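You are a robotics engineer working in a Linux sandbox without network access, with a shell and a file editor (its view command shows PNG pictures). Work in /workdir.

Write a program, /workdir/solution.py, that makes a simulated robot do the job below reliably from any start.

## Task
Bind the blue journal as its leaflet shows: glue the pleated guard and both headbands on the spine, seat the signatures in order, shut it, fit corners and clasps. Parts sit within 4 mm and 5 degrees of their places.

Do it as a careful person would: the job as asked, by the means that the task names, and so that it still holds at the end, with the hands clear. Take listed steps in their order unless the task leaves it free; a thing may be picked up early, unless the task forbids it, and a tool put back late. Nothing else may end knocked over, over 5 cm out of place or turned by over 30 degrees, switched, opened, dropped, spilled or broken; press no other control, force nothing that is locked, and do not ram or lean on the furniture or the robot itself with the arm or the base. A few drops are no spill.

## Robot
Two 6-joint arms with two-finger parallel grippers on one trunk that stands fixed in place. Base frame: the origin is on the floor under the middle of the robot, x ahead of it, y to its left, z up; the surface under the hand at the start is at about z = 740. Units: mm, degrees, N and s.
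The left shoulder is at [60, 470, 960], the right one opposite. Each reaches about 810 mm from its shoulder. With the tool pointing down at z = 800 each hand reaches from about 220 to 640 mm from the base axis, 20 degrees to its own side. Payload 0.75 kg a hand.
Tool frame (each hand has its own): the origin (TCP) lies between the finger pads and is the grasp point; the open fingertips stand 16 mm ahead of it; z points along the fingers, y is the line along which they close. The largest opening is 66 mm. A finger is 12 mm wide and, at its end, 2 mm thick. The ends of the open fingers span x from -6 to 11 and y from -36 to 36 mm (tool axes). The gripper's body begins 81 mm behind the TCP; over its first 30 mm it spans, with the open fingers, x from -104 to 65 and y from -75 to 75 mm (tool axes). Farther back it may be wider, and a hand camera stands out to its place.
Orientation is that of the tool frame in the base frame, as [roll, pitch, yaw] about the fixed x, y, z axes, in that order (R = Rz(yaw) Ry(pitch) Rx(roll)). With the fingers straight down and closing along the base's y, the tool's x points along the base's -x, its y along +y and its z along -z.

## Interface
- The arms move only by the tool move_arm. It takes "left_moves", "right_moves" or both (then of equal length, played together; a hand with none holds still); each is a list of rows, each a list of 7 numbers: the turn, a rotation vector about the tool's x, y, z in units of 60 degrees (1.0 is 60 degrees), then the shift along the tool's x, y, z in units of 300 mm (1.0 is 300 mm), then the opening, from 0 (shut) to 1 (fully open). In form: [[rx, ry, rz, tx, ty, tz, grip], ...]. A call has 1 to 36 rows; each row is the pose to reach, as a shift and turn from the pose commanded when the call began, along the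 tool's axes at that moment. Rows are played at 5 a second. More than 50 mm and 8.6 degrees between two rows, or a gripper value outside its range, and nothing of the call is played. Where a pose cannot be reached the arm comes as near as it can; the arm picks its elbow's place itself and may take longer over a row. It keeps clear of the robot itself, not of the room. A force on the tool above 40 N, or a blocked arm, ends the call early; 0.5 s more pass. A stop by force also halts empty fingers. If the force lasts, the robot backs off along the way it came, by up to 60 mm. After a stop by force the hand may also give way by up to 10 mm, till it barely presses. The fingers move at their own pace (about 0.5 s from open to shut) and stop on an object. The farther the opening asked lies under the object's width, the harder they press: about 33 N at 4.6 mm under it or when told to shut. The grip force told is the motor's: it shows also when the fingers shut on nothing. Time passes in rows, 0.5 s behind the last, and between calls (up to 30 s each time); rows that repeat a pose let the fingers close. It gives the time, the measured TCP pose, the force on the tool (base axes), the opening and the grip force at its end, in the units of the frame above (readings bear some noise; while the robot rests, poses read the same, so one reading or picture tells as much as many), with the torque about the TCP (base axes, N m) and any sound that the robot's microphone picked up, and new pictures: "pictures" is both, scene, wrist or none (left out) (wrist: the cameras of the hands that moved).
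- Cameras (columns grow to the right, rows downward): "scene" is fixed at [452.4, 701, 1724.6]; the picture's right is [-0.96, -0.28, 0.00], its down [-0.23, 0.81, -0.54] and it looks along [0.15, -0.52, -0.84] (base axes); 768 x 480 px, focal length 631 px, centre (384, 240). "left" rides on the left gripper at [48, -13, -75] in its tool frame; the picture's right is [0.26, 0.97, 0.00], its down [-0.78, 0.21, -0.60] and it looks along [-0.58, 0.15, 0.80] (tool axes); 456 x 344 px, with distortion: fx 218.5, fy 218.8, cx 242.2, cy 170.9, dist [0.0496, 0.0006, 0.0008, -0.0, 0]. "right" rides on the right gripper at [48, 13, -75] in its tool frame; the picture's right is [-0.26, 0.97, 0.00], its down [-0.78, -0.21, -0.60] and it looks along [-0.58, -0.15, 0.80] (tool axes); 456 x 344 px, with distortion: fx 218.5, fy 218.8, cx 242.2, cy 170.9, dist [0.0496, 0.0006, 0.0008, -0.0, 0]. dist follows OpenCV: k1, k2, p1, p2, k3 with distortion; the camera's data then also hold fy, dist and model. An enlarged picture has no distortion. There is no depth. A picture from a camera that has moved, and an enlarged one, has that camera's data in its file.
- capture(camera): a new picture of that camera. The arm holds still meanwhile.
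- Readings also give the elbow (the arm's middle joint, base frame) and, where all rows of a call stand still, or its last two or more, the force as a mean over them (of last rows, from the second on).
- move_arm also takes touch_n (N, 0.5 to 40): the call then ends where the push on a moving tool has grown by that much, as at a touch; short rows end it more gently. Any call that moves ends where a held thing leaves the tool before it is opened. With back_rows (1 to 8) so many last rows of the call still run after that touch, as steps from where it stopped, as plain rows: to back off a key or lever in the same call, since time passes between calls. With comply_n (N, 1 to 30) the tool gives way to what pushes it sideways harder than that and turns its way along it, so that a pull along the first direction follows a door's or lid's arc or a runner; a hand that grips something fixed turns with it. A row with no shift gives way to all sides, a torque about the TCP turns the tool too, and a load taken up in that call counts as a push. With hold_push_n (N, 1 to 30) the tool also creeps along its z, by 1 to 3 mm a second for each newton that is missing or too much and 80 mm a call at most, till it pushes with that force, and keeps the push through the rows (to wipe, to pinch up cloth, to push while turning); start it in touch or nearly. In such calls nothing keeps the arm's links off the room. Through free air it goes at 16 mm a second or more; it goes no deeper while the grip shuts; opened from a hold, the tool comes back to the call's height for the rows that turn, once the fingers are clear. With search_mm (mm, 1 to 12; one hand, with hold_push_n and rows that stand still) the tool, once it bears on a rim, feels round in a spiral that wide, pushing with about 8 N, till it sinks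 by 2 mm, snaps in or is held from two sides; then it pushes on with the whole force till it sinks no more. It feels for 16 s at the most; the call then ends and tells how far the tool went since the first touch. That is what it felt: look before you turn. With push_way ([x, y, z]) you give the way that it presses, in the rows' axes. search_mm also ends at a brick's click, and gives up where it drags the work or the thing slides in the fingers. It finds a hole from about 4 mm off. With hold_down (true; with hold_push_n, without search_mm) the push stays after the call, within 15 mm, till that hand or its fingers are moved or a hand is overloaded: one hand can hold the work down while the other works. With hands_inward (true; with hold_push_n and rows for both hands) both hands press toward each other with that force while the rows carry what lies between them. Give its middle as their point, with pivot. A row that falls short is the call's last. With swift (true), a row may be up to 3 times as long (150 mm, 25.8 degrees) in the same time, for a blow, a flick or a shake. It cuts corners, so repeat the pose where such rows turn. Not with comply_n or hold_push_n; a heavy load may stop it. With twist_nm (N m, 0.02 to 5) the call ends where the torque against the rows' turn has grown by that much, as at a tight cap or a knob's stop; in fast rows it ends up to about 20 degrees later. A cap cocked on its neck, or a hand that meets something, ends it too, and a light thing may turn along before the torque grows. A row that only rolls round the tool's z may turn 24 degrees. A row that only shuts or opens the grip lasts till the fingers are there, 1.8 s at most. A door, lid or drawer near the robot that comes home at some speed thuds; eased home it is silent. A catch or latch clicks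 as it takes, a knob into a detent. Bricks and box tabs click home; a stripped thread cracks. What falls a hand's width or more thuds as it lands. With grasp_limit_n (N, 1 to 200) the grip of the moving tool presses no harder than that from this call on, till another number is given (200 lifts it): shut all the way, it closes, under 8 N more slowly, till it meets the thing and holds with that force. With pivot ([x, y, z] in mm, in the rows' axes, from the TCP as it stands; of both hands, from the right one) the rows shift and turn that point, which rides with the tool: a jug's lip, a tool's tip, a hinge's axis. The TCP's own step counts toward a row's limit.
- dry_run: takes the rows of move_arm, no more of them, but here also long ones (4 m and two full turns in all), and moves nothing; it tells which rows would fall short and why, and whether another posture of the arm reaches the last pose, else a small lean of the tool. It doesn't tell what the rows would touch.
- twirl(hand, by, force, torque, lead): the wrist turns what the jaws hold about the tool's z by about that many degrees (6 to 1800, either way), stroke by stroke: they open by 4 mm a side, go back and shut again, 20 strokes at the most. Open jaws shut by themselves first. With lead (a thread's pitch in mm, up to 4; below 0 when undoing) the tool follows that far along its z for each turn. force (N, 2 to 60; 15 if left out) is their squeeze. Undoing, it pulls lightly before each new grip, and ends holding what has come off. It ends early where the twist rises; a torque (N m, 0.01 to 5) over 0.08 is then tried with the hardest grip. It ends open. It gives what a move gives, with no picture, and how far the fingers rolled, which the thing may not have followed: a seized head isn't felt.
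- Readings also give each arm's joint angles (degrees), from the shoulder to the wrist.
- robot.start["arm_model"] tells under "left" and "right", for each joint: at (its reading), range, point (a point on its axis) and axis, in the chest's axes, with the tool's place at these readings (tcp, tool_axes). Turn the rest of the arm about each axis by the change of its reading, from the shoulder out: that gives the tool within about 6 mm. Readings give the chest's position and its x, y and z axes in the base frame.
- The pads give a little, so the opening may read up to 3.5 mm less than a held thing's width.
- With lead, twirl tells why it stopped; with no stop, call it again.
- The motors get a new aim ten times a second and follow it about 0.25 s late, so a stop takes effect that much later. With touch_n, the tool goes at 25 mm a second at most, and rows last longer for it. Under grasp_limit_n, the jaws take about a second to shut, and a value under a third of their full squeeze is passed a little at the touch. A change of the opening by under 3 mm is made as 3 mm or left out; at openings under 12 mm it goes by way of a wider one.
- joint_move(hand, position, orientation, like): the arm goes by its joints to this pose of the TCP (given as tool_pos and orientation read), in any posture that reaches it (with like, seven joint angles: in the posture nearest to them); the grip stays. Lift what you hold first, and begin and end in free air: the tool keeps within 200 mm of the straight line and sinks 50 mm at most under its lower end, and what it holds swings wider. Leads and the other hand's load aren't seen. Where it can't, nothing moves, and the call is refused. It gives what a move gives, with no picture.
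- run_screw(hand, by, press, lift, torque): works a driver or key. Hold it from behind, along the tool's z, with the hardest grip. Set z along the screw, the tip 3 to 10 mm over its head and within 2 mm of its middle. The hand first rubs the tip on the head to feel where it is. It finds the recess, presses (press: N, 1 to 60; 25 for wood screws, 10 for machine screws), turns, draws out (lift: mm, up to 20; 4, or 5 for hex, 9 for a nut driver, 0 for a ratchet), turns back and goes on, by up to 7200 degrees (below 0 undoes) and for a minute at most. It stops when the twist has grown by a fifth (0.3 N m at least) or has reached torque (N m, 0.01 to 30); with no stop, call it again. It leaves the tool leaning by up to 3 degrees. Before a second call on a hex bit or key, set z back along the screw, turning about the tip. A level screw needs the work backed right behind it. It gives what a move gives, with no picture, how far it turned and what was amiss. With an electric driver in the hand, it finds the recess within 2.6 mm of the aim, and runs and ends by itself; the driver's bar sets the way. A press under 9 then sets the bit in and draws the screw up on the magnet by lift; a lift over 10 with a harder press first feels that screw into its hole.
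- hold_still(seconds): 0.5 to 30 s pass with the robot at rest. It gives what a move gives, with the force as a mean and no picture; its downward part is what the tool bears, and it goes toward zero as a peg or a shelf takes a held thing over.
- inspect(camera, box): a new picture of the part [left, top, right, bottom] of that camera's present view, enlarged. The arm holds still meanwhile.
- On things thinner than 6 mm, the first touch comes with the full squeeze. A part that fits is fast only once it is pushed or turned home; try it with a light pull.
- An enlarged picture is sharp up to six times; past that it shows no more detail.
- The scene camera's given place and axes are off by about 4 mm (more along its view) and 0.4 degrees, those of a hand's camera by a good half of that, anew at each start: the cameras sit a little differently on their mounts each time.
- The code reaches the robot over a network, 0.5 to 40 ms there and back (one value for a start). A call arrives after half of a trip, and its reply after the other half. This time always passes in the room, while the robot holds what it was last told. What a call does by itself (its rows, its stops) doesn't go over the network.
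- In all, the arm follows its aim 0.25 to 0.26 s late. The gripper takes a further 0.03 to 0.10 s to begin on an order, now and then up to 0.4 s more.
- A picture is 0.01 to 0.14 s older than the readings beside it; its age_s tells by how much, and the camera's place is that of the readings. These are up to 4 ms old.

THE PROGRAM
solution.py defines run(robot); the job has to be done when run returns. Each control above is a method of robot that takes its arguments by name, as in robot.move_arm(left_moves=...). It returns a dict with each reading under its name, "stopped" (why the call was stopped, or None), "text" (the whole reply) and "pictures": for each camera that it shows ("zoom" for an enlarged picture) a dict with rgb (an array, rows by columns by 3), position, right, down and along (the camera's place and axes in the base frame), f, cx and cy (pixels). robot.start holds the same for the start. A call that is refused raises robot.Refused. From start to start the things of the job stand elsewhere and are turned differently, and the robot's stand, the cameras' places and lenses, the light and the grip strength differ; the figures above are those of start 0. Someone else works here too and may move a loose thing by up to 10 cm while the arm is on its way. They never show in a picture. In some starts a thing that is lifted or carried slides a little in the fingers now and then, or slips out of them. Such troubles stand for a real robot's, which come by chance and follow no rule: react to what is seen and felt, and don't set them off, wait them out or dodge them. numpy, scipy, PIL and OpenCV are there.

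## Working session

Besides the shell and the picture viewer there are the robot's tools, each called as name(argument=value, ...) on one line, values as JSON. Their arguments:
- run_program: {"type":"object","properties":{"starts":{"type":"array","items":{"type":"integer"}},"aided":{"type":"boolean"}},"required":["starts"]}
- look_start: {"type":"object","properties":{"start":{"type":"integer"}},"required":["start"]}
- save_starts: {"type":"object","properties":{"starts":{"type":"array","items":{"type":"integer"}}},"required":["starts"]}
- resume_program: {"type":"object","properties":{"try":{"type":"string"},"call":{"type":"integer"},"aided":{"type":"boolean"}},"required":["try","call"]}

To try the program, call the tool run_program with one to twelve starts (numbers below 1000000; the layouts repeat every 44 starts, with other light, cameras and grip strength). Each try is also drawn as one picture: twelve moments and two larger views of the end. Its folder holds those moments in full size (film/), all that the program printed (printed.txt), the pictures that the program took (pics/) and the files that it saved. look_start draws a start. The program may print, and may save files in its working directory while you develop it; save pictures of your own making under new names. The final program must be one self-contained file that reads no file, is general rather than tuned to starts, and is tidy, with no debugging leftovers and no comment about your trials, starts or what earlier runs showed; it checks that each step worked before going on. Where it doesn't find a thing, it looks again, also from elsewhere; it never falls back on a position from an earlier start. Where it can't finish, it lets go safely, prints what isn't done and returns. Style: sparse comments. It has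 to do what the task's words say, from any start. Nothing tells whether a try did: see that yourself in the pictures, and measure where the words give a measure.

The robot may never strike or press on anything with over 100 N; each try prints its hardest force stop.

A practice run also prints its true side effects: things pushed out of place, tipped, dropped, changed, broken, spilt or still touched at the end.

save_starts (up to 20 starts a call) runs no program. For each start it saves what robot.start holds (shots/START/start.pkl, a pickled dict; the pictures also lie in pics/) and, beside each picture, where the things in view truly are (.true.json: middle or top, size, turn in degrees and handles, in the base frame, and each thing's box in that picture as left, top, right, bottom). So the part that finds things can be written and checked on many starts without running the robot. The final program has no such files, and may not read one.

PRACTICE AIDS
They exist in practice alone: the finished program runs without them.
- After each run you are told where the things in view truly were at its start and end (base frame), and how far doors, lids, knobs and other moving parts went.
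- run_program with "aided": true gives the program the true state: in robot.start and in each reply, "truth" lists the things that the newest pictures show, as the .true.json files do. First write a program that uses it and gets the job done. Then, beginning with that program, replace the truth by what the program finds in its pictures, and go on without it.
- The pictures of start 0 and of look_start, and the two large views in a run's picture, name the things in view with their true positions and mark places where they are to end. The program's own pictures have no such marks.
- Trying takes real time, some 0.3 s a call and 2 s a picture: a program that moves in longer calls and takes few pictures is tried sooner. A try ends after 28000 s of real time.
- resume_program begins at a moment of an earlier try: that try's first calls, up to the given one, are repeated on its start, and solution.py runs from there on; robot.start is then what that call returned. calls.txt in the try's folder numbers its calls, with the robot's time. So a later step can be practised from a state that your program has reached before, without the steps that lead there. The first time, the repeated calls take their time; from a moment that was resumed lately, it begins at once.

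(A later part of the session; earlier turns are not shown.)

```bash
cd /workdir && cat src/e_hand.py src/c_models.py; cat dbg.py; cat build.sh final.py
```

```text
# ---------------------------------------------------------------- one arm with its camera

HUB = np.array([450.0, 0.0, 800.0])
DRIFT = spread(0.8, 0.2)
SAG = np.array([0, -1.25, -0.45, 0, 0, 0])
FRICTION = np.array([0.18, 0.9, 0.25, 0.08, 0.08, 0.2])
SLACK = np.array([0.03, 0.1, 0.05, 0.05, 0.05, 0.05])
PINCH = np.array([3.85, 0, 11.0])
PLAY = np.array([0.3, 0.3, 0.3, 0.4, 0.4, 0.5])
LOWEST, HIGHEST = np.array([-170, -90, 5, -165, 16, -170]), np.array([170, 68, 170, 165, 122, 170])


class Trouble(Exception):
    pass


def picture_pose(picture):
    axes = np.array([picture['right'], picture['down'], picture['along']]).T
    return pose(picture['position'], Rotation.from_matrix(axes).as_matrix())


def between(A, B, t):
    return nudge(A, t * gap_between(B, A))


class Hand:
    """Keeps the tool's true pose from the motor readings and a running calibration."""

    def __init__(self, robot, name):
        self.robot, self.name, self.side = robot, name, SIDE[name]
        self.tool = Frame()
        self.camera = Frame(parent=self.tool)
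        self.fingers = [Body('finger', shape, parent=self.tool) for shape in FINGERS]
        self.palm = Body('palm', palm_shape(self.side), parent=self.tool)
        self.limbs = [Body('arm', LIMB), Body('arm', LIMB)]
        # Joint offsets, error of the base, and what neither explains.
        self.state = np.zeros(18)
        self.cov = np.zeros((18, 18))
        self.cov[:6, :6] = np.diag(np.square([2.0, 1.0, 1.0, 4.0, 2.0, 3.0]))
        self.cov[6:12, 6:12], self.cov[12:, 12:] = spread(7, 0.5), DRIFT
        self.leads = np.array([SAG - FRICTION, SAG + FRICTION])
        self.way, self.run, self.practised = np.zeros((3, 6), int)
        self.q = self.mate = self.held = self.held_gap = None
        self.grip, self.adrift = 1.0, True
        self.update(robot.start)
        self.camera.local = inv(self.told) @ picture_pose(robot.start['pictures'][name])
        self.goal, self.order = self.q, self.q + SAG
        self.aim = forward(self.side, self.order)[0]

    def read(self, reply):
        self.update(reply)
        self.mate.update(reply)

    def update(self, reply):
        get = lambda key: np.array(reply[f'{self.name}_{key}'], float)
        self.reply, self.gap = reply, float(get('finger_gap'))
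        self.told = pose(get('tool_pos'), Rotation.from_euler('xyz', get('orientation'), degrees=True).as_matrix())
        q = np.delete(get('joint angles'), 2)
        T, J = forward(self.side, q)
        q = q + np.linalg.solve(J.T @ J + np.eye(6), J.T @ gap_between(self.told, T))
        if self.q is not None:
            moved = np.abs(q - self.q).max()
            keep = np.exp(-moved / 25 - 0.03 * (moved > 0.08))
            self.state[12:] *= keep
            self.cov[12:] *= keep
            self.cov[:, 12:] *= keep
            self.cov[12:, 12:] += (1 - keep ** 2) * DRIFT
        self.q = q
        self.tool.T = self.true_pose(q)
        for finger, way in zip(self.fingers, (1, -1)):
            finger.local = pose(way * self.gap / 2 * Y)
        self.limbs[0].T, self.limbs[1].T = limbs(self.side, q)

    def base(self):
        return nudge(pose(HUB), self.state[6:12]) @ pose(-HUB)

    def true_pose(self, q):
        return nudge(self.base() @ forward(self.side, q + self.state[:6])[0], self.state[12:])

    def joints_for(self, T):
        return inverse(self.side, inv(self.base()) @ nudge(T, -self.state[12:])) - self.state[:6]

    def ease(self, T):
        """How far a pose is from the ends of the arm's reach, in mm or degrees; below 0 it can't be reached."""
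        q = self.joints_for(T)
        return min(598 - stretch(self.side, inv(self.base()) @ T), 2 * (q - LOWEST).min(), 2 * (HIGHEST - q).min())

    def leeway(self, T, gap):
        """How far the gripper stays from where the robot would stop it: its trunk, the arm's foot and the upper arm."""
        q = self.joints_for(T)
        p = np.vstack([apply(P, shape.corners) for shape, P in self.solids(forward(self.side, q)[0], gap)])
        foot, upper = p - shoulder(self.side), apply(inv(limbs(self.side, q)[0]), p)
        beyond = np.array([(p[:, 0] - 180, p[:, 2] - 841), (np.hypot(*foot.T[:2]) - 117, foot[:, 2] + 63),
                           (np.hypot(*upper.T[:2]) - 56, upper[:, 2] - UPPER)])
        return np.linalg.norm(beyond.clip(0), axis=1).min()

    def sensitivity(self):
        return np.hstack([forward(self.side, self.q + self.state[:6])[1], carry(self.tool.p - HUB), np.eye(6)])

    def prior(self):
        H = self.sensitivity()
        return self.true_pose(self.q), H @ self.cov @ H.T

    def learn(self, T, cov):
        """Takes over a pose of the tool that was fitted from self.prior()."""
        H, before = self.sensitivity(), self.prior()[1]
        gain = self.cov @ H.T @ np.linalg.inv(before)
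        for _ in range(3):
            self.state += gain @ gap_between(T, self.true_pose(self.q))
        self.cov = self.cov - gain @ (before - cov) @ gain.T
        self.tool.T = self.true_pose(self.q)

    def solids(self, T, gap):
        """The gripper at that pose and opening, for clearance()."""
        return [(shape, T @ pose(way * gap / 2 * Y)) for shape, way in zip(FINGERS, (1, -1))] + [(self.palm.shape, T)]

    def send(self, order):
        """A joint move; it ends more exactly than rows do and makes the commanded pose a known one."""
        aim = forward(self.side, order)[0]
        angles = Rotation.from_matrix(aim[:3, :3]).as_euler('xyz', degrees=True)
        try:
            self.read(self.robot.joint_move(hand=self.name, position=aim[:3, 3].tolist(), orientation=angles.tolist(),
                                            like=np.insert(order, 2, 0).tolist()))
        except self.robot.Refused:
            return play({self: [order]})
        self.order, self.aim, self.adrift = order, aim, False
        return self.check()

    @property
    def dropped(self):
        return self.held is not None and self.gap < self.held_gap - 2

    def check(self, may_touch=False):
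        """Whether the last call ran to its end; raises Trouble where it ended badly."""
        stopped = self.reply['stopped']
        cut = bool(stopped) or 'out of reach' in self.reply['text']
        if cut:
            self.goal, self.order, self.adrift = self.q, self.q + self.lead, True
            self.aim = forward(self.side, self.order)[0]
        if self.dropped:
            raise Trouble(f'the {self.held.name} slipped from the fingers')
        if stopped and not may_touch:
            raise Trouble(f'the {self.name} arm was stopped: {stopped}')
        return not cut

    def orders(self, path):
        """Commands for a path of joint angles; each joint is led by what sag and friction hold back in its direction."""
        last, orders = self.goal, []
        for q in path:
            going = np.abs(q - last) > SLACK
            way = np.where(going, q > last, self.way)
            self.run = np.where(way == self.way, self.run, 0) + np.abs(q - last) * going
            before, self.way, last = self.lead, way, np.where(going, q, last)
            if not orders:
                orders.append(self.goal + 0.15 * before + 0.85 * self.lead)
            orders.append(q + self.lead)
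        self.goal = path[-1]
        return orders

    @property
    def lead(self):
        return self.leads[self.way, np.arange(6)]

    def adapt(self, gain):
        """Corrects the leads by the miss of a move that ended in free air."""
        weight = np.array([1, 1, 1, 2.5, 2.5, 2.5])
        J = forward(self.side, self.q)[1] * weight[:, None] * (self.run > 0.2)
        change = np.linalg.solve(J.T @ J + 2 * np.eye(6), J.T @ (weight * gap_between(self.meant, self.tool.T)))
        change *= gain / max(np.abs(change).max(), 1)
        self.leads += 0.35 * change
        self.leads[self.way, np.arange(6)] += 0.65 * change

    def arc(self, A, B, speed=30):
        """Joint angles from A to B, by the joints."""
        a, b = self.joints_for(A), self.joints_for(B)
        n = int(max(np.linalg.norm(B[:3, 3] - A[:3, 3]) / speed, np.abs(b - a).max() / 6)) + 2
        t = np.linspace(0, 1, n + 1)[1:]
        return list(a + np.outer(0.5 * t + 0.5 * t * t * (3 - 2 * t), b - a))

    def straight(self, A, B, speed):
        """Joint angles from A to B, on a straight line."""
        d = gap_between(B, A)
        n = int(max(np.linalg.norm(d[:3]) / speed, np.linalg.norm(d[3:]) / 5)) + 1
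        return [self.joints_for(between(A, B, (k + 1) / n)) for k in range(n)]

    @property
    def meant(self):
        """Where the last motion was meant to end."""
        return self.true_pose(self.goal)

    def follow(self, path, **options):
        return play({self: self.orders(path)}, **options)

    def line(self, T, speed=12, **options):
        return self.follow(self.straight(self.meant, T, speed), **options)

    def shift(self, d, speed=12, **options):
        return self.line(pose(d) @ self.meant, speed, **options)

    def step(self, T):
        """A short, exact move; joints that turn back take up their friction first."""
        lead = self.lead
        ready, order = self.orders([self.joints_for(T)])
        if np.abs(self.lead - lead)[:3].max() > 0.6:
            self.send(ready)
        return self.send(order)

    def settle(self, T, run=-12 * Z, tolerance=0.6, tries=4):
        """Comes to T along the vector run; where it misses, it goes back and allows for the miss."""
        for _ in range(tries):
            goal = self.joints_for(T)
            way = goal - self.joints_for(pose(-run) @ T)
            start = goal - np.where(way > 0, 1, -1) * np.maximum(np.abs(way), PLAY)
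            self.follow(list(np.linspace(self.goal, start, int(np.abs(start - self.goal).max() / 0.8) + 3)[1:]))
            self.adapt(0.2)
            self.step(T)
            self.adapt(0.9 if np.abs(goal - self.practised).max() > 3 else 0.55)
            self.practised = goal
            miss = gap_between(T, self.tool.T)
            if np.linalg.norm(np.r_[miss[:3] - 0.6 * unit(run) * (miss[:3] @ unit(run)), 0.4 * miss[3:]]) < tolerance:
                break
        return miss

    def relax(self):
        """Takes the command back to where the arm stands, so that it no longer presses."""
        self.goal, self.run = self.q, np.zeros(6)
        return play({self: [self.q + self.leads.mean(0)] * 2})

    def jaws(self, gap, **options):
        self.grip = float(np.clip(gap / 66, 0, 1))
        return play({self: [self.order] * (6 if options else 3)}, **options)

    def find_mount(self):
        """Finds how the camera sits on the hand from the outline of the fingers."""
        prior = self.camera.T, spread(2.5, 0.25)
        views = [self.picture()] + [self.picture(apply(f.T, box(14, 14, (0, 16)))) for f in self.fingers]
        search(views[:1], self.fingers, self.fingers, self.camera, prior[1])
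        return refine(views, self.fingers, self.fingers, {self.camera: prior}).share()

    def picture(self, points=None, margin=8):
        """An enlarged view that holds the points, or the whole view."""
        given = self.robot.start['pictures'][self.name]
        return zoomed(self.robot, self.name, given, self.camera, points, margin)


def play(orders, **options):
    """Sends joint commands {hand: list}, all of one length, as rows; False if the robot ended the call early."""
    hands = list(orders)
    poses, last = [], np.array([h.order for h in hands])
    for step in np.stack(list(orders.values()), 1):
        d = np.array([gap_between(forward(h.side, a)[0], forward(h.side, b)[0]) for h, a, b in zip(hands, step, last)])
        n = int(max(np.linalg.norm(d[:, :3], axis=1).max() / 42, np.linalg.norm(d[:, 3:], axis=1).max() / 7.5,
                    np.abs(step - last).max() / 9)) + 1
        poses += [[forward(h.side, q)[0] for h, q in zip(hands, last + (step - last) * (k + 1) / n)] for k in range(n)]
        last = step
    for part in np.array_split(np.array(poses), (len(poses) + 21) // 22):
        rows = {h.name + '_moves': [[*(rotvec(D[:3, :3]) / 60).tolist(), *(D[:3, 3] / 300).tolist(), h.grip]
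                                    for D in inv(h.aim) @ part[:, k]] for k, h in enumerate(hands)}
        hands[0].read(hands[0].robot.move_arm(**rows, **options))
        for k, h in enumerate(hands):
            h.aim, h.order = part[-1, k], last[k]
        if not all([h.check('touch_n' in options) for h in hands]):
            return False
    return True


def zoomed(robot, name, given, camera, points, margin):
    size = np.array(given['rgb'].shape[1::-1], float)
    middle, half = size / 2, size / 2
    if points is not None:
        v = apply(inv(camera.T), points)
        uv = np.array([given['cx'], given['cy']]) + given['f'] * v[:, :2] / np.maximum(v[:, 2:], 20)
        low, high = np.clip(uv.min(0) - margin, 0, size), np.clip(uv.max(0) + margin, 0, size)
        half = size / 2 * np.clip(((high - low) / size).max(), 1 / 6, 1)
        middle = np.clip((low + high) / 2, half, size - half)
    box_ = [int(round(a)) for a in (*(middle - half), *(middle + half))]
    return View(robot.inspect(camera=name, box=box_)['pictures']['zoom'], camera)


# ---------------------------------------------------------------- the parts (mm)

def box(x, y, z):
    return np.array([(a, b, c) for a in span(x) for b in span(y) for c in span(z)], float)


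def span(a):
    return (-a, a) if np.isscalar(a) else a


def prism(profile, axis, ends):
    return np.array([np.insert(np.array(p, float), axis, e) for p in profile for e in span(ends)])


def drum(radii, heights, centre=(0, 0)):
    turn = np.arange(20) * np.pi / 10
    return np.array([(centre[0] + r * np.cos(a), centre[1] + r * np.sin(a), z)
                     for r, z in zip(np.broadcast_to(radii, len(heights)), heights) for a in turn])


def cover_shape(label):
    """The hinge is the x axis; the open cover lies along +y with its inner face at z = 0."""
    solids = [(box(85, (0, 112), (-4, 0)), 'navy'), (box(80.3, (3, 107.5), (0, 0.1)), 'cream')]
    solids += [(box((x - 11, x + 11), (90.5, 112.3), (-4.3, 0.3)), 'brown') for x in (-32, 32)]
    if label:
        solids.append((box(33.2, (25.1, 75), (0.1, 0.2)), 'green', 0.5))
    return Shape(solids, 1)


def signature_shape(colour):
    tab = TAB[colour]
    return Shape([(prism([(-1, 0), (1, 0), (1.85, 3), (1.85, 90), (-1.85, 90), (-1.85, 3)], 0, 73), 'paper'),
                  (box((tab - 10, tab + 10), 2.4, (81, 105)), colour, 2)])


def palm_shape(side):
    """The gripper's body, its two cameras and the wrist."""
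    sizes = [((-26, 24), 75, (-105, -81)), ((-36, 24), 30, (-160, -100)), ((-104, -30), 26, (-140, -88)),
             ((24, 65), (-1 * side, -25 * side), (-100, -72)), ((40, 76), (-1 * side, -25 * side), (-141, -100)),
             (26, 30, (-230, -150))]
    return Shape([(box(*size), 'black', 0) for size in sizes])


# The binding board's origin is the top of the spine where the case lies in the middle of its block.
LEVEL, DECK, MAT = 774.0, -26.0, -34.0
RACK, STANDS, HOLDER = (198, 236, 274, 312, 350), (-285, -345), (65, -335)
ORDER = ('red', 'yellow', 'green', 'blue', 'purple')
TAB = {colour: 24 * (k - 2) for k, colour in enumerate(ORDER)}
PITCH = 7.2

TABLE = Shape([(box((-208, 600), 900, (MAT - 30, MAT)), 'mat', 0)])
BOARD = Shape([(box((-162, 122), 390, (-32, DECK)), 'wood', 0.5), (box(95, 100, (DECK, -4)), 'block', 0.5),
               (drum(24, (DECK, 20), HOLDER), 'cork', 0.5)]
              + [(box((-60, 40), (y + 3 * w, y + 9 * w), (DECK, -4.5)), 'cork', 0.3) for y in RACK for w in (1, -1)]
              + [(box((-140, -50), (y - 2, y + 2), (DECK, 14)), 'steel') for y in STANDS], 1)
SPINE = Shape([(box(85, 23, (-4, 0)), 'navy'), (box(83.4, 21.1, (0, 0.1)), 'lining')], 1)
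FRONT, BACK = cover_shape(True), cover_shape(False)
SIGNATURES = {colour: signature_shape(colour) for colour in ORDER}
GUARD = Shape([(box(75.5, 18.7, (0, 2)), 'grey')] + [(box((73.7 * w, 75.5 * w), 18.7, (0, 15)), 'grey', 3) for w in (1, -1)]
              + [(prism([(y - 0.7, 0), (y + 0.7, 0), (y + 0.7, 15.2), (y, 19.2), (y - 0.7, 15.2)], 0, 75.5), 'grey')
                 for y in PITCH * (np.arange(6) - 2.5)])
BAND = Shape([(box(4, 17.9, (0.85, 11.35)), 'cloth'), (box(3.2, 17.2, (0, 1)), 'cloth', 0),
              (prism([(x * w, z) for w in (1, -1) for x, z in ((4, 11.35), (4, 12), (3.24, 14.35), (1.24, 15.8))], 1, 18), 'stripe')]
             + [(box(3.99, (17.7 * w, 17.89 * w), (0.86, 11.3)), 'cloth', 1.5) for w in (1, -1)])
CLASP = Shape([(box(7.9, 28.9, (0, 1.4)), 'brass'), (drum((4.5, 4.5, 2.7), (1.4, 2.4, 4.4)), 'brass', 0)]
              + [(prism(np.array(leg) * [w, 1], 0, 7.9), 'brass') for w in (1, -1)
                 for leg in ([(28.9, 0), (27.5, 0), (27.5, -14.9), (28.9, -14.9)],
                             [(28.9, -14.9), (27.5, -14.9), (29.1, -19.3), (29.9, -19.3)])])
CORNER = Shape([(box((-24, 1.6), 3.42, (0, 1.2)), 'brass'), (box((0, 1.6), 3.42, (-24, 0)), 'brass')]
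               + [(np.array([(x, w * (y - t), z) for t in (0, 1) for x, y, z in
                             ((0, 3.42, 0), (-24, 3.42, 0), (-22, 3.6, -4), (-2, 4.5, -24), (-0.5, 4.5, -24))]), 'brass')
                  for w in (1, -1)])
BOTTLE = Shape([(drum((10, 17, 17), (31, 37, 105)), 'white'), (drum(9.5, (17, 31)), 'green'), (drum((1.3, 3.7), (0, 17)), 'green')])

TRUNK = Shape([(box((-200, 150), 600, (600, 835)), 'black', 0)], 50)
LIMB = Shape([(box(48, 48, (-40, 335)), 'black', 0)])
BLADE = np.array([(8.7, -0.1, 16), (-1, -0.1, 16), (8.7, 2.15, 16), (-1, 2.15, 16), (18, 4.5, -30), (18, 22.3, -30),
                  (-26.6, 7.05, -55), (-26.6, 22, -55)])
HEEL = np.array([(x, y, z) for x, z in ((16, -30), (27.5, -46), (27.5, -53), (20, -59), (20, -81), (-24, -81), (-24, -52))
                 for y in (1.6 - z / 10, 26)])
FINGERS = [Shape([(BLADE * [1, way, 1], 'black'), (HEEL * [1, way, 1], 'black', 0)]) for way in (1, -1)]


import pickle, time, io, traceback, os
np.set_printoptions(precision=2,suppress=True,linewidth=190)
DOWNS=[];LOG=[];TAG=['0'];_f=open('log.txt','w');_print=print
def print(*a):
    _print(*a,file=_f,flush=True)
    if str(a[0]).startswith(('Not done','The journal')): _print(*a)
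def jpg(rgb,q=93): return cv2.imencode('.jpg',rgb,[1,q])[1]
def overlay(v,edges):
    im=cv2.resize(v.rgb,None,fx=1.5,fy=1.5,interpolation=cv2.INTER_CUBIC) if v.size[0]<600 else v.rgb.copy();S=im.shape[1]/v.size[0]
    for e in edges:
        if e.view is v:
            for (a,b),w in zip(v.project(e.points())[0],e.match(1.0)[1]): cv2.circle(im,(int(((a+.5)*S-.5)*16),int(((b+.5)*S-.5)*16)),16,(0,255,0) if w>.5 else (255,0,255),-1,cv2.LINE_AA,4)
    return im
def keep(name,v,b,edges=None,**k):
    LOG.append(dict(name=f'{len(LOG)}:{TAG[0]}:{name}',pic=dict(jpg=jpg(v.rgb),f=v.f,cx=v.centre[0]+.5,cy=v.centre[1]+.5),cam=v.camera.T.copy(),shown=jpg(overlay(v,edges),80) if edges else None,world=[(x.name,x.T.copy()) for x in b.everything()],**k))
def dump(): pickle.dump(LOG,open('log.pkl','wb'))
def f6(d): return '['+' '.join(f'{a:.1f}' for a in d)+']'
def fmt(x): return x if isinstance(x,str) else f6(x) if np.ndim(x) else f'{x:.2f}'
def brief(b,p):
    T=inv(b.board.T)@p.T
    return f"{p.name} {f6(apply(T,p.shape.middle))} y{np.degrees(np.arctan2(T[1,1],T[0,1]))%180:.0f} T{np.degrees(np.arccos(min(T[2,2],1))):.0f}"
def _note(self,kind,v,hand=None,**k):
    if kind=='locate':
        if k['share']<.62 or np.abs(k['d'][:3]).max()>5: print('  loc',len(LOG),hand.name,round(k['share'],2),int(k['n']),f6(k['d']))
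        if k['share']<=.5: keep('lost',v,self)
    elif kind=='down':
        h=self.left;m=k['miss']
        if h.held in self.signatures:
            c=min(([w*73,0,0] for w in(1,-1)),key=lambda c:apply(h.meant@h.held.local,c)[2]);m=np.r_[m[0],apply(h.held.T,c)-apply(h.meant@h.held.local,c)]
        DOWNS.append(m)
    elif kind=='look':
        keep(kind,v,self,k['fit'].edges)
        if k['last']: print(f'  look{len(LOG)-1}',round(k['fit'].share(),2),*[f"| {f.name} {k['fit'].share(f):.2f} {f6(gap_between(f.local,k['was'][f]))}" if isinstance(f,Body) else '| tool '+f6(gap_between(f.T,T)) for f,(T,c) in k['priors'].items()])
    elif kind in('lead','second'):
        es=outline([v],[k['part']],self.things());[e.measure(4) for e in es];keep(kind,v,self,es,spot=k['spot']);print(' ',kind,len(LOG)-1,f"{k['score']:.2f}",f6(k['spot'][:2]),brief(self,k['part']))
    else:
        p=k.pop('part',None)
        if DOWNS: print('  down',*['%.0f:%.1f,%.1f,%.1f'%tuple(d) for d in DOWNS]);DOWNS.clear()
        if p:
            k['what']=p.name.split()[-1]
            near=[t for t in LATEST if p.name.split()[-1] in t['name'] and np.linalg.norm(t['centre']-p.middle)<25]
            if near:
                t=min(near,key=lambda t:np.linalg.norm(t['centre']-p.middle));k['est']=f"{f6(p.middle)}{f6(rotvec(p.R@rot(-heading(p.T)*Z))[:2])}";k['true']=f"{f6(t['centre'])}y{t['yaw']:.0f}T{t['tilt']}"
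        print(' ',kind,*[f'{a}={fmt(x)}' for a,x in k.items()],*(['true',[TRUE[n]['now'] for n in sorted(TRUE)[::-1]]] if TRUE and int(TAG[0])>10 and kind in('cover','square','fitted') else []))
        if v is not None: keep(kind,v,self)
Bench.note=_note
def alltruth(robot):
    out=[]
    for c in('scene','left','right'):
        for t in robot.capture(camera=c).get('truth',[]):
            if not any(t['name']==u['name'] and np.abs(np.subtract(t['centre'],u['centre'])).max()<2 for u in out): out.append(t)
    return out
TRUE={};LATEST=[];DRAG=[0];_drag=Job.drag
def _dragging(b,g):
    DRAG[0]=1
    try: _drag(b,g)
    finally: DRAG[0]=0;TRUE.clear()
Job.drag=_dragging
_jaws=Hand.jaws
def _jw(h,gap,**o):
    T=h.tool.T;was=h.grip;r=_jaws(h,gap,**o)
    if was==0: print('  opened',f6(gap_between(h.tool.T,T)))
    return r
Hand.jaws=_jw
class Proxy:
    def __init__(s,robot,n=0): s.r=robot;s.n=n;s.start=robot.start;s.Refused=robot.Refused
    def __getattr__(s,k):
        f=getattr(s.r,k)
        def g(**a):
            try: out=f(**a)
            except s.Refused as e: print('  >> REFUSED',k,str(e)[:200]);raise
            s.n+=1
            if out.get('truth'): LATEST[:]=out['truth']
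            for t in out.get('truth',[]):
                if 'pivot' in t:
                    o=TRUE.get(t['name']);TRUE[t['name']]=t
                    if o and t['name']=='case front board' and np.abs(np.subtract(o['pivot'],t['pivot'])).max()>4 and not DRAG[0]: print('  >> CASE MOVED',s.n,k,o['pivot'],t['pivot'])
            extra=[x for x in out['text'].split('\n') if x and not x.startswith(('left','right','chest','clock','picture','zoom','stops so far'))] if k in('move_arm','joint_move','hold_still') else []
            if extra or out.get('stopped'): print('  >>',s.n,k,out.get('stopped') or '',' / '.join(extra)[:200])
            return out
        return g
def _shapes():
    d={k:v for k,v in globals().items() if isinstance(v,Shape)};d.update({'s'+k:v for k,v in SIGNATURES.items()});d.update(f0=FINGERS[0],f1=FINGERS[1]);return d
def save(b,name,**extra):
    names={id(v):k for k,v in _shapes().items()};names[id(b.robot)]='robot';f=io.BytesIO()
    class P(pickle.Pickler):
        def persistent_id(s,o):
            if isinstance(o,type) and o.__name__ in globals() and globals()[o.__name__] is o and o.__module__==Frame.__module__: return 'class:'+o.__name__
            return names.get(id(o))
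    st={k:v for k,v in b.robot.start.items() if k!='truth'};st['pictures']={c:{**p,'rgb':np.zeros(p['rgb'].shape[:2]+(0,))} for c,p in st['pictures'].items()}
    for h in b.hands: h.reply={k:v for k,v in h.reply.items() if k not in('pictures','truth')}
    P(f).dump((b.__dict__,st,b.robot.n,extra));open(f'ck_{name}.pkl','wb').write(f.getvalue())
def load(robot,path):
    p=Proxy(robot);d=_shapes();d['robot']=p
    class U(pickle.Unpickler):
        def persistent_load(s,k): return globals()[k[6:]] if k.startswith('class:') else d[k]
    b=object.__new__(Job);b.__dict__,p.start,p.n,extra=U(open('/workdir/runs/'+path,'rb')).load();b.left.read(robot.start) if 'left_tool_pos' in robot.start else 0;return b
_steps=Job.steps;FIRST=[0];LAST=[99]
def _logged(b):
    def wrap(k,name,step):
        def go():
            TAG[0]=str(k);save(b,f'{k}_{b.robot.n}');print(f"== {k} {name} call {b.robot.n} clock {b.left.reply['clock']:.0f} cpu {time.process_time():.0f}")
            try: step()
            except Trouble as e: print('  at',' < '.join(f'{x.name}:{x.lineno}' for x in traceback.extract_tb(e.__traceback__)[:0:-1][:6]));keep('trouble',b.scene_view(),b);raise
            if k==1: print('  parts',*[brief(b,p)+';' for p in b.parts if p.shape in LOOSE])
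        return go
    return [(n,wrap(k,n,s)) for k,(n,s) in enumerate(_steps(b))][FIRST[0]:LAST[0]+1]
Job.steps=_logged
def verdict(b):
    """true end state relative to the case"""
    T=alltruth(b.robot);pickle.dump(T,open('truth.pkl','wb'))
    for t in T: print('  T',t['name'],t['centre'],t.get('yaw'),t.get('tilt'),t.get('now',''))
def finish(b):
    try:
        b.work();print(f"== end clock {b.left.reply['clock']:.0f} cpu {time.process_time():.0f}")
        keep('end',b.scene_view(apply(b.spine.T,box(90,40,(0,120)))),b)
        if AIDED[0]: verdict(b)
    except Exception: print(traceback.format_exc());raise
    finally: dump()
AIDED=[0]
def run(robot):
    AIDED[0]='truth' in robot.start
    finish(Job(Proxy(robot)))
#!/bin/bash
cd /workdir; cat src/[a-y]_*.py "$@" > solution.py; python3 -m py_compile solution.py
"""src/*.py without the logging hooks -> solution.py"""
import ast,glob,re,collections
s=''.join(open(f).read() for f in sorted(glob.glob('/workdir/src/[a-y]_*.py')))
s=s.replace("    def note(self, *a, **k):\n        pass\n\n","").replace("        for v in views:\n            self.note('look'","        self.note('look'")
s=''.join(l for l in s.splitlines(True) if not l.lstrip().startswith('self.note('))
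assert 'note' not in s
open('/workdir/solution.py','w').write(s)
t=ast.parse(s);used=collections.Counter()
for n in ast.walk(t):
    if isinstance(n,ast.Name) and isinstance(n.ctx,ast.Load): used[n.id]+=1
    if isinstance(n,ast.Attribute) and isinstance(n.ctx,ast.Load): used[n.attr]+=1
for n in ast.walk(t):
    if isinstance(n,(ast.FunctionDef,ast.ClassDef)) and not used[n.name] and n.name[:2]!='__' and n.name!='run': print('unused def',n.name)
    if isinstance(n,ast.Attribute) and isinstance(n.ctx,ast.Store) and not used[n.attr]: print('unused attr',n.attr,n.lineno)
    if isinstance(n,ast.alias) and not used[n.asname or n.name]: print('unused import',n.name)
    if isinstance(n,ast.FunctionDef):
        loads={m.id for m in ast.walk(n) if isinstance(m,ast.Name) and isinstance(m.ctx,ast.Load)}
        for v in {m.id for m in ast.walk(n) if isinstance(m,ast.Name) and isinstance(m.ctx,ast.Store)}|{a.arg for a in n.args.args}:
            if v not in loads and v not in('_','self'): print('unused local',v,'in',n.name)
for n in t.body:
    if isinstance(n,ast.Assign):
        for m in ast.walk(n.targets[0]):
            if isinstance(m,ast.Name) and not used[m.id]: print('unused global',m.id)
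print(len(s.splitlines()),'lines, longest',max(map(len,s.splitlines())))
```

```bash
cd /workdir && cp -r src src_ctx17 && ./lg 1221 'Trouble|>>|  at |^==' 170 | head -40; ./lg 1204 '' 190 | grep -n -B12 -A4 -m1 Trouble
```

```text
== 0 finding the binding board call 0 clock 0 cpu 0
== 1 tidying the parts call 19 clock 13 cpu 2
== 2 laying out guard and headbands call 84 clock 110 cpu 25
  >> 102 move_arm stopped in row 9 (right hand): the force on the tool passed its limit at 40 N
  at check:761 < play:880 < follow:810 < get_to:1109 < get_to:1108 < travel:1115
Trouble: the right arm was stopped: stopped in row 9 (right hand): the force on the tool passed its limit at 40 N
== 2 laying out guard and headbands call 120 clock 156 cpu 30
  at need:1864 < lay_out:1919
Trouble: a pleated guard was not to be found
== 2 laying out guard and headbands call 280 clock 389 cpu 71
  at need:1864 < lay_out:1919
Trouble: a pleated guard was not to be found
== 2 laying out guard and headbands call 433 clock 618 cpu 111
  at need:1864 < lay_out:1919
Trouble: a pleated guard was not to be found
== 2 laying out guard and headbands call 589 clock 848 cpu 153
  at need:1864 < lay_out:1919
Trouble: a pleated guard was not to be found
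== 2 laying out guard and headbands call 735 clock 1058 cpu 189
  at need:1864 < lay_out:1919
Trouble: a pleated guard was not to be found
== 2 laying out guard and headbands call 899 clock 1295 cpu 228
  at need:1864 < lay_out:1919
Trouble: a pleated guard was not to be found
== end clock 1527 cpu 265
105-  look90 0.76 | tool [0.1 -0.6 0.1 0.1 0 0] | tool [-0.4 -0.7 -0.3 0 -0.1 0] | glue bottle 0.68 [0.3 0 0.7 0.1 -0.2 0] | case 0.81 [-0.2 -0.5 0 0 0 -0.1]
106-  look94 0.76 | tool [0.1 -0.2 -0.4 0 0 0] | tool [0 -0.2 0 0 0 0] | glue bottle 0.64 [-0.1 -0.1 0.4 0 -0.2 0] | case 0.82 [0 -0.1 0 0 0 0]
107-  bring miss=[-0.1 0.2 -0.5 0 -0.1 -0.1] what=bottle est=[366.1 -66.3 832.7][0 0.1] true=[365.0 -67.0 833.0]y-173T0
108-  look100 0.75 | tool [-0.3 -0.4 0.6 0 0.1 -0.1] | tool [-0.5 -0.1 1.3 0 -0.2 -0.1] | glue bottle 0.68 [0.2 0 0.2 0.1 0 0.2] | case 0.81 [0.2 0.1 0 0 0 0]
109-  down -57:0.3,0.5,-0.1 -40:-0.4,0.3,-0.6 -24:-1.4,-0.3,-0.7 -8:0.2,-0.6,-0.4 8:-0.4,0.3,-0.2 24:-0.5,-0.7,-1.2 41:-0.5,-1.5,0.7 57:-1.7,1.5,-1.1
110-  glue bead=[43.2 48.1 51.5 52.5 62.2] bare=[4.5 4.9 5.9]
111-  look103 0.71 | tool [0.2 0.3 0.4 -0.2 0.1 0] | glue bottle 0.66 [-0.2 0 -0.4 0.1 -0.3 0]
112-  down 37:-0.5,-0.2,-0.7 34:-0.4,-0.4,0.7 31:0,-0.7,0.6 28:0,-0.1,-0.1 25:0.5,-0.1,-0.2 22:-0.3,-0.2,-1.1 19:-1.1,-0.3,0.4 16:1.4,2.1,2.5 13:1.9,4.3,4.6 10:2.6,7.1,6.0 7:2.4,8.4,5.8 4:2.6,9.
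113-  lower miss=[1.4 4.9 1.9 0.5 -0.6 0.1] what=bottle est=[501.0 -393.6 809.1][-17.2 4.3] true=[497.0 -405.0 817.0]y-94T51
114-  opened [0 0.1 0 0 0 0]
115-  look105 0.48 | tool [0.3 0.3 0.9 -0.3 -0.2 0] | glue bottle 05 [-2.1 0.1 0 0 0 0]
116-  at see:1533 < check_on:1538 < set_down:1691 < put_away:1936 < glue:1967 < fit:2009
117:Trouble: the glue bottle is not where it was
118-  find what=binding board share=0.61 p=[434.6 -48.4 774.0] yaw=0.43
119-  find what=case share=0.85 p=[434.8 -55.4 774.0] yaw=0.42
120-== 3 the pleated guard call 392 clock 501 cpu 86
121-  plan what=pleated guard n=254 cost=2.27 awk=1.63 slants=[5.0 5.0] at=[0 0 9.0] open=57.40
```

```bash
cd /workdir && cat src/b_fit.py; ls runs/079_start1204 runs/079_start1190 runs/079_start1221
```

```text
# ---------------------------------------------------------------- matching models to pictures

COLOUR = dict(cream=(232, 210, 180), lining=(215, 195, 170), navy=(58, 56, 95), brown=(140, 85, 58),
              green=(70, 125, 75), wood=(205, 160, 105), block=(190, 135, 85), mat=(85, 110, 85),
              grey=(115, 105, 95), steel=(135, 125, 115), brass=(205, 150, 35), black=(28, 25, 22),
              paper=(190, 165, 125), stripe=(200, 125, 115), cloth=(165, 145, 125), white=(225, 215, 205),
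              cork=(165, 110, 65), red=(165, 45, 45), yellow=(195, 160, 45), blue=(45, 85, 150),
              purple=(90, 50, 130))
STUFF = list(COLOUR)
TONE = np.array([[1 / 3, 1 / 3, 1 / 3], [0.6, 0.6, -1.2], [1.3, -1.3, 0]], np.float32)


def tone(rgb):
    """Log brightness, yellowness and redness."""
    return np.log(np.asarray(rgb, np.float32) + 14) @ TONE.T


STUFF_TONE = tone(list(COLOUR.values()))


class Shape:
    """A union of convex solids, each given as (points, stuff[, weight of its edges])."""

    def __init__(self, solids, step=0.5):
        planes, pts, dirs, order, weight, probes = [], [], [], [], [], []
        for solid in solids:
            corners, w = np.asarray(solid[0], float), solid[2] if len(solid) > 2 else 1.0
            hull = ConvexHull(corners)
            eq = hull.equations
            planes.append(eq[np.unique(eq.round(3) + 0.0, axis=0, return_index=True)[1]])
            for i, (tri, beside) in enumerate(zip(hull.simplices, hull.neighbors)):
                for k, j in enumerate(beside):
                    if j > i and eq[i, :3] @ eq[j, :3] < 0.999:
                        a, b = corners[np.delete(tri, k)]
                        length = np.linalg.norm(b - a)
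                        probes.append(np.linspace(a, b, int(length / 2.5) + 2))
                        n = max(int(length / step), 1) if w else 0
                        pts.append(a + np.outer((np.arange(n) + 0.5) / max(n, 1), b - a))
                        dirs.append(np.tile((b - a) / max(n, 1), (n, 1)))
                        order.append(np.arange(n) - n // 2)
                        weight.append(np.full(n, w))
        most = max(map(len, planes))
        self.planes = np.array([np.vstack([p] + [p[:1]] * (most - len(p))) for p in planes], np.float32)
        self.stuff = np.array([STUFF.index(s[1]) for s in solids])
        self.corners = np.vstack([s[0] for s in solids])
        self.low, self.high = self.corners.min(0), self.corners.max(0)
        self.boxes = np.array([(np.min(s[0], 0), np.max(s[0], 0)) for s in solids])
        self.pts, self.dirs, self.order, self.weight, self.probes = map(np.concatenate, (pts, dirs, order, weight, probes))
        self.middle, self.radius = (self.low + self.high) / 2, np.linalg.norm(self.high - self.low) / 2

    def distance(self, p, most):
        """How near the nearest of the points comes, up to most; below 0 it is inside."""
        p = p[((p > self.low - most) & (p < self.high + most)).all(1)]
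        for planes, (low, high) in zip(self.planes, self.boxes) if len(p) else ():
            outside = np.maximum(low - p, p - high)
            near = outside.max(1) < most
            if near.any():
                d = (p[near] @ planes[:, :3].T + planes[:, 3]).max(1)
                most = min(most, np.where(d > 0, np.maximum(d, np.linalg.norm(outside[near].clip(0), axis=1)), d).min())
        return most

    def cast(self, eye, rays):
        """Distance, normal and stuff of the first hit of each ray."""
        depth, normal, stuff = np.full(len(rays), np.inf), np.zeros((len(rays), 3)), np.full(len(rays), -1)
        safe = np.where(np.abs(rays) < 1e-9, 1e-9, rays)
        a, b = (self.low - 0.1 - eye) / safe, (self.high + 0.1 - eye) / safe
        near = np.flatnonzero(np.maximum(a, b).min(1) > np.maximum(np.minimum(a, b).max(1), 0))
        if len(near):
            faces = self.planes.transpose(1, 0, 2)
            slope = faces[..., :3] @ rays[near].T.astype(np.float32) + np.float32(1e-12)
            t = -(faces[..., :3] @ eye + faces[..., 3]).astype(np.float32)[..., None] / slope
            entry = np.where(slope < 0, t, -np.inf)
            first = entry.max(0)
            first[(first > np.where(slope > 0, t, np.inf).min(0)) | (first < 0)] = np.inf
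            k, i = first.argmin(0), np.arange(len(near))
            depth[near], stuff[near] = first[k, i], self.stuff[k]
            normal[near] = self.planes[k, entry[:, k, i].argmax(0), :3]
        return depth, normal, stuff


class Frame:
    """Something with a pose: its own, or one relative to a parent."""

    def __init__(self, T=None, parent=None):
        self.parent, self.local = parent, np.eye(4)
        if T is not None:
            self.T = T

    @property
    def T(self):
        return self.local if self.parent is None else self.parent.T @ self.local

    @T.setter
    def T(self, T):
        self.local = T if self.parent is None else inv(self.parent.T) @ T

    @property
    def p(self):
        return self.T[:3, 3]

    @property
    def R(self):
        return self.T[:3, :3]

    def attach(self, parent):
        T = self.T
        self.parent = parent
        self.T = T

    def rides(self, other):
        return self is other or (self.parent is not None and self.parent.rides(other))


class Body(Frame):
    def __init__(self, name, shape, T=None, parent=None):
        super().__init__(T, parent)
        self.name, self.shape = name, shape
        # How unsure its pose is, in the parent's axes; how much that grows from one look to the next, and by a mishap.
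        self.cov = self.play = self.stray = None
        # Where it was taken from, on the binding board; its cov and play there, and the hand's pose.
        self.origin = self.seating = self.taken = None
        self.balked = 0

    @property
    def corners(self):
        return apply(self.T, self.shape.corners)

    @property
    def middle(self):
        return apply(self.T, self.shape.middle)


def clearance(these, those, most=25.0):
    """The least distance between two lists of (shape, pose), up to most."""
    for a, A in these:
        back = inv(A)
        for b, B in those:
            D = back @ B
            centre = apply(D, b.middle)
            if np.linalg.norm(np.maximum(a.low - centre, centre - a.high).clip(0)) < b.radius + most:
                most = b.distance(apply(inv(D), a.probes), most)
                most = a.distance(apply(D, b.probes), most) if b is not TABLE else most
            if most < -1:
                return most
    return most


class View:
    """A picture without distortion, taken from a camera frame."""

    def __init__(self, picture, camera):
        self.camera, self.f = camera, picture['f']
        self.centre = np.array([picture['cx'], picture['cy']]) - 0.5
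        self.rgb = np.ascontiguousarray(picture['rgb'])
        self.size = np.array(self.rgb.shape[1::-1])
        self.smooth = cv2.GaussianBlur(self.rgb.astype(np.float32), (0, 0), 0.8)
        self.maps, self.blinds = {}, []

    def project(self, p):
        v = apply(inv(self.camera.T), p)
        return self.centre + self.f * v[..., :2] / np.maximum(v[..., 2:], 1e-3), v[..., 2]

    def rays(self, uv):
        xy = (np.asarray(uv, float) - self.centre) / self.f
        return unit(np.concatenate([xy, np.ones_like(xy[..., :1])], -1)) @ self.camera.R.T

    def inside(self, uv, margin=0):
        return ((uv >= margin) & (uv <= self.size - 1 - margin)).all(-1)

    def sample(self, uv):
        uv = uv.astype(np.float32)
        return cv2.remap(self.smooth, uv[..., 0], uv[..., 1], cv2.INTER_LINEAR, borderMode=cv2.BORDER_REPLICATE)

    def cast(self, bodies, uv):
        rays, n = self.rays(uv), len(uv)
        depth, normal, stuff, owner = np.full(n, np.inf), np.zeros((n, 3)), np.full(n, -1), np.full(n, -1)
        for i, body in enumerate(bodies):
            T = body.T
            d, m, s = body.shape.cast(apply(inv(T), self.camera.p), rays @ T[:3, :3])
            hit = d < depth
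            depth[hit], normal[hit], stuff[hit], owner[hit] = d[hit], m[hit] @ T[:3, :3].T, s[hit], i
        return depth, normal, stuff, owner

    def motion(self, p, body, frame):
        """How the picture of a body's points moves with a nudge of the frame."""
        sign = float(body.rides(frame)) - float(self.camera.rides(frame))
        if not sign:
            return np.zeros((len(p), 2, 6))
        R = self.camera.R
        v = (p - self.camera.p) @ R
        flow = (R.T[:2] - v[:, :2, None] / v[:, 2:, None] * R[:, 2]) * (self.f / v[:, 2, None, None])
        return sign * flow @ lever(p - frame.p)

    def response(self, direction, change, blur):
        """A half-size map of how near each pixel is to an edge of that direction and change of tone."""
        if 'slope' not in self.maps:
            small = tone(cv2.resize(self.smooth, tuple(self.size // 2), interpolation=cv2.INTER_AREA))
            self.maps['slope'] = [cv2.Scharr(small, -1, a, 1 - a, scale=1 / 16) for a in (1, 0)]
        key = (direction, change)
        if key not in self.maps:
            gx, gy = self.maps['slope']
            c, s = np.float32(np.cos(direction * np.pi / 8)), np.float32(np.sin(direction * np.pi / 8))
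            self.maps[key] = edge_score(c * gx + s * gy, c * gy - s * gx, unit(np.float32(change)) * 0.9)
        if key + (blur,) not in self.maps:
            wide = cv2.dilate(self.maps[key], np.ones((2 * (blur // 2) + 1,) * 2, np.uint8))
            self.maps[key + (blur,)] = cv2.GaussianBlur(wide, (0, 0), 0.4 + blur / 2)
        return self.maps[key + (blur,)]


def edge_score(across, along, change):
    """0 to 1 for gradients of tone; change is the expected direction, as long as it is certain."""
    a2, b2 = np.einsum('...i,...i', across, across), np.einsum('...i,...i', along, along)
    a = np.sqrt(a2) + 1e-6
    sure = np.sqrt(np.einsum('...i,...i', change, change)) + 1e-6
    agree = np.clip(np.einsum('...i,...i', across, change) / (a * sure) * 1.2 + 0.25, 0, 1)
    return (a2 / (a2 + 0.015) * (a2 / (a2 + 2 * b2 + 1e-6)) * (1 - sure + sure * agree)).astype(np.float32)


class Edges:
    """Points on the edges of a body that a view should show."""

    def __init__(self, view, body, world, most=260, margin=4):
        self.view, self.body = view, body
        shape, T = body.shape, body.T
        p = apply(T, shape.pts)
        uv, z = view.project(p)
        i = np.flatnonzero((z > 20) & view.inside(uv, margin))
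        step = view.project(p[i] + shape.dirs[i] @ T[:3, :3].T)[0] - uv[i]
        length = np.linalg.norm(step, axis=1) + 1e-6
        self.spacing = max(3.0, length.sum() / (4 * most))
        keep = shape.order[i] % np.maximum(np.round(self.spacing / length), 1) == 0
        i, normal = i[keep], unit(step[keep])[:, ::-1] * [1, -1]
        far = np.linalg.norm(p[i] - view.camera.p, axis=1)
        keep = view.cast([body], uv[i])[0] > far - 0.25
        i, normal, far = i[keep], normal[keep], far[keep]
        bodies = [body] + [b for b in world if b is not body] + view.blinds
        hits = view.cast(bodies, np.vstack([uv[i] - 1.3 * normal, uv[i] + 1.3 * normal]))
        depth, faces, stuff, owner = (a.reshape((2, len(i)) + a.shape[1:]) for a in hits)
        depth = np.minimum(depth, 1e4)
        crease = np.einsum('ij,ij->i', faces[0], faces[1]) < 0.8
        jump = np.abs(depth[0] - depth[1]) > 3 + 12 * far / view.f
        differs = stuff[0] != stuff[1]
        hidden = ((owner > 0) & (depth < far - 0.5 - 3 * far / view.f)).any(0)
        keep = (crease | jump | differs) & ~hidden & (owner == 0).any(0)
        tones = STUFF_TONE[stuff] + np.log(0.62 + 0.38 * np.maximum(faces[..., 2], -0.3))[..., None] * X
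        change = np.where((stuff >= 0).all(0)[:, None], tones[1] - tones[0], 0)
        black = stuff == STUFF.index('black')
        shiny = (stuff == STUFF.index('brass')).any(0) & ~black.any(0)
        change[shiny, 0] *= 0.2
        change[black[0] ^ black[1]] = np.where(black[0], 2.0, -2.0)[black[0] ^ black[1], None] * X
        size = np.linalg.norm(change, axis=1, keepdims=True)
        keep &= ~black.all(0)
        i = i[keep]
        self.local, self.normal = shape.pts[i], normal[keep]
        self.change = (unit(change) * np.clip((size - 0.3) / 0.4, 0, np.where(shiny, 0.5, 0.95)[:, None]))[keep].astype(np.float32)
        self.weight = shape.weight[i] * np.where(differs, 1, 0.5)[keep]
        self.telling = self.weight * (0.3 + np.linalg.norm(self.change, axis=1))
        self.n, self.kinds = len(i), None

    def points(self):
        return apply(self.body.T, self.local)

    def tally(self, u, v, blur):
        """The summed edge response of the points, for each column of their places u, v in the picture."""
        if self.kinds is None:
            turn = np.round(np.arctan2(self.normal[:, 1], self.normal[:, 0]) * 8 / np.pi).astype(int) % 16
            sure = np.linalg.norm(self.change, axis=1, keepdims=True) > 0.45
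            change = (np.round(1.2 * unit(self.change)) * sure * np.where(turn < 8, 1, -1)[:, None]).astype(int)
            self.kinds = np.unique(np.c_[turn % 8, change], axis=0, return_inverse=True)
        score = 0
        for k, kind in enumerate(self.kinds[0]):
            mine = self.kinds[1].ravel() == k
            chart = self.view.response(kind[0], tuple(kind[1:]), int(np.clip(blur / 2, 1, 6)))
            x, y = (np.float32(a[mine]) / 2 - 0.25 for a in (u, v))
            score = score + self.telling[mine] @ cv2.remap(chart, x, y, cv2.INTER_NEAREST, borderValue=0.2)
        return score

    def measure(self, reach):
        """Finds the likeliest edges along each normal."""
        view, t = self.view, np.arange(-reach - 2, reach + 3)
        self.uv = view.project(self.points())[0]
        line = self.uv[:, None] + t[:, None] * self.normal[:, None]
        side = 1.5 * (self.normal[:, ::-1] * [1, -1])[:, None]
        a, mid, b = (view.sample(line + k * side) for k in (-1, 0, 1))
        rgb = (a + mid + b) / 3
        across = (rgb[:, 2:] - rgb[:, :-2]) / (rgb[:, 1:-1] + 14) @ TONE.T
        along = ((b - a) / (rgb + 14))[:, 1:-1] @ TONE.T / 1.5
        score = edge_score(1.6 * across, 1.6 * along, self.change[:, None]) * view.inside(line[:, 1:-1], 1)
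        level = cv2.blur(rgb, (7, 1))[:, 1:-1]
        steep = np.linalg.norm((rgb[:, 2:] - rgb[:, :-2]) / (level.mean(-1, keepdims=True) + 200) @ TONE.T, axis=-1)
        lo, top, hi = steep[:, :-2], steep[:, 1:-1], steep[:, 2:]
        score = np.where((top >= lo) & (top > hi), score[:, 1:-1], 0)
        place = t[2:-2] + np.clip(0.5 * (hi - lo) / np.maximum(2 * top - lo - hi, 1e-9), -0.5, 0.5)
        best = np.argsort(-score, 1)[:, :6]
        self.place, self.score = np.take_along_axis(place, best, 1), np.take_along_axis(score, best, 1)

    def match(self, width):
        """Offsets to the measured edges and how far each is to be trusted."""
        moved = np.einsum('ij,ij->i', self.view.project(self.points())[0] - self.uv, self.normal)
        off = self.place - moved[:, None]
        w = self.score ** 2 * np.exp(-0.5 * (off / width) ** 2)
        total = w.sum(1)
        return (w * off).sum(1) / (total + 1e-9), total / (total + 0.08)


def outline(views, bodies, world, most=260, margin=4):
    found = (Edges(v, b, world, most, margin) for v in views for b in bodies)
    return [e for e in found if e.n > 2]


def search(views, bodies, world, frame, cov, tries=1500, rounds=4):
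    """Moves the frame, within cov, to where the edges of the bodies lie on edges in the views."""
    rng = np.random.default_rng(0)
    parts = [(e, e.view.project(e.points())[0], e.view.motion(e.points(), e.body, frame)) for e in outline(views, bodies, world, 130)]
    parts = [(e, np.float32(uv[..., None]), np.float32(J)) for e, uv, J in parts if J.any()]
    if not parts:
        return 0.0
    total = sum(e.telling.sum() for e, _, _ in parts)
    precision = np.linalg.inv(cov + 1e-9 * np.eye(6))
    root = np.linalg.cholesky(cov + 1e-9 * np.eye(6))
    seeds = np.zeros((1, 6))
    for k in range(rounds):
        scale = 0.42 ** k
        d = seeds[rng.integers(len(seeds), size=tries)] + scale * rng.normal(size=(tries, 6)) @ root.T
        d[:len(seeds)] = seeds
        score = -0.004 * np.einsum('ij,jk,ik->i', d, precision, d)
        for e, uv, J in parts:
            at = uv + (J.reshape(-1, 6) @ np.float32(d.T)).reshape(-1, 2, tries)
            score += e.tally(at[:, 0], at[:, 1], 0.22 * scale * np.sqrt(((J @ root) ** 2).sum((1, 2)).mean())) / total
        seeds = d[np.argsort(-score)[:30 if k == 0 else 10]]
    frame.T = nudge(frame.T, seeds[0])
    return score.max()


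def scan(view, bodies, world, frame, radius, step, yaws):
    """Tries the frame at each place of a level grid and each turn; gives (score, pose) of the best place for each turn."""
    start, found = frame.T, []
    grid = np.array([(x, y, 0) for x, y in product(np.arange(-radius, radius + 1, step), repeat=2) if np.hypot(x, y) <= radius])
    shifts = np.float32(grid @ view.camera.R)
    blur = 0.8 * step * view.f / np.linalg.norm(frame.p - view.camera.p)
    for yaw in yaws:
        frame.T = nudge(start, np.r_[0, 0, 0, yaw * Z])
        score, total = np.zeros(len(grid)), 1e-6
        for e in outline([view], bodies, world, 110):
            v = np.float32(apply(inv(view.camera.T), e.points()))[:, None] + shifts
            u, w = (view.centre[k] + view.f * v[..., k] / np.maximum(v[..., 2], 1) for k in (0, 1))
            score += e.tally(u, w, blur)
            total += e.telling.sum()
        found.append((score.max() / total, pose(grid[score.argmax()]) @ frame.T))
    frame.T = start
    return sorted(found, key=lambda option: -option[0])


def refine(views, bodies, world, priors, widths=(4, 2, 1.2), noise=0.7):
    """Fits the frames in priors {frame: (pose, covariance)}; gives their covariances and the edges found."""
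    frames = list(priors)
    means = [T if f.parent is None else inv(f.parent.T) @ T for f, (T, _) in priors.items()]
    base = np.zeros((6 * len(frames),) * 2)
    for k, f in enumerate(frames):
        base[6 * k:6 * k + 6, 6 * k:6 * k + 6] = np.linalg.inv(priors[f][1] + 1e-8 * np.eye(6))
    info, edges = base, []
    for stage, width in enumerate(widths):
        if stage != 1 or width > 2.5:
            edges = outline(views, bodies, world)
            for e in edges:
                e.measure(int(2.5 * width + 3))
        for _ in range(4):
            pull = [gap_between(T if f.parent is None else f.parent.T @ T, f.T) for f, T in zip(frames, means)]
            info, push = base.copy(), base @ np.concatenate(pull)
            for e in edges:
                off, trust = e.match(width)
                p = e.points()
                J = np.hstack([np.einsum('ij,ijk->ik', e.normal, e.view.motion(p, e.body, f)) for f in frames])
                w = trust * e.weight * min(e.spacing / 25, 1) / max(noise, width / 2) ** 2
                info += J.T @ (J * w[:, None])
                push += J.T @ (w * off)
            step = np.linalg.solve(info, push).reshape(-1, 6)
            for f, d in zip(frames, step):
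                f.T = nudge(f.T, d)
    cov = np.linalg.inv(info)
    return Fit({f: cov[6 * k:6 * k + 6, 6 * k:6 * k + 6] for k, f in enumerate(frames)}, views, edges)


class Fit:
    def __init__(self, cov, views, edges):
        self.cov, self.views, self.edges = cov, views, edges
        self.lengths = np.array([(e.weight @ e.match(1.0)[1] * e.spacing, e.weight.sum() * e.spacing) for e in edges]).reshape(-1, 2)

    def length(self, thing=None):
        """Pixels of edge that were found and that were expected, of a thing with all that rides on it, or of everything."""
        return self.lengths[[thing is None or e.body.rides(thing) for e in self.edges]].sum(0)

    def share(self, thing=None):
        found, expected = self.length(thing)
        return found / (expected + 1e-9)
runs/079_start1190:
calls.txt
ck_0_0.pkl
ck_1_19.pkl
ck_2_70.pkl
ck_3_116.pkl
ck_4_334.pkl
ck_4_369.pkl
ck_4_387.pkl
ck_4_406.pkl
ck_4_424.pkl
ck_4_442.pkl
ck_4_460.pkl
film
film.png
log.pkl
log.txt
pics
printed.txt
solution.py
truth.pkl

runs/079_start1204:
calls.txt
ck_0_0.pkl
ck_1_19.pkl
ck_2_36.pkl
ck_3_208.pkl
ck_3_392.pkl
ck_4_456.pkl
ck_4_476.pkl
ck_4_494.pkl
ck_4_512.pkl
ck_4_529.pkl
ck_4_547.pkl
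ck_4_564.pkl
film
film.png
log.pkl
log.txt
pics
printed.txt
solution.py
truth.pkl

runs/079_start1221:
calls.txt
ck_0_0.pkl
ck_1_19.pkl
ck_2_120.pkl
ck_2_280.pkl
ck_2_433.pkl
ck_2_589.pkl
ck_2_735.pkl
ck_2_84.pkl
ck_2_899.pkl
film
film.png
log.pkl
log.txt
pics
printed.txt
solution.py
truth.pkl
```

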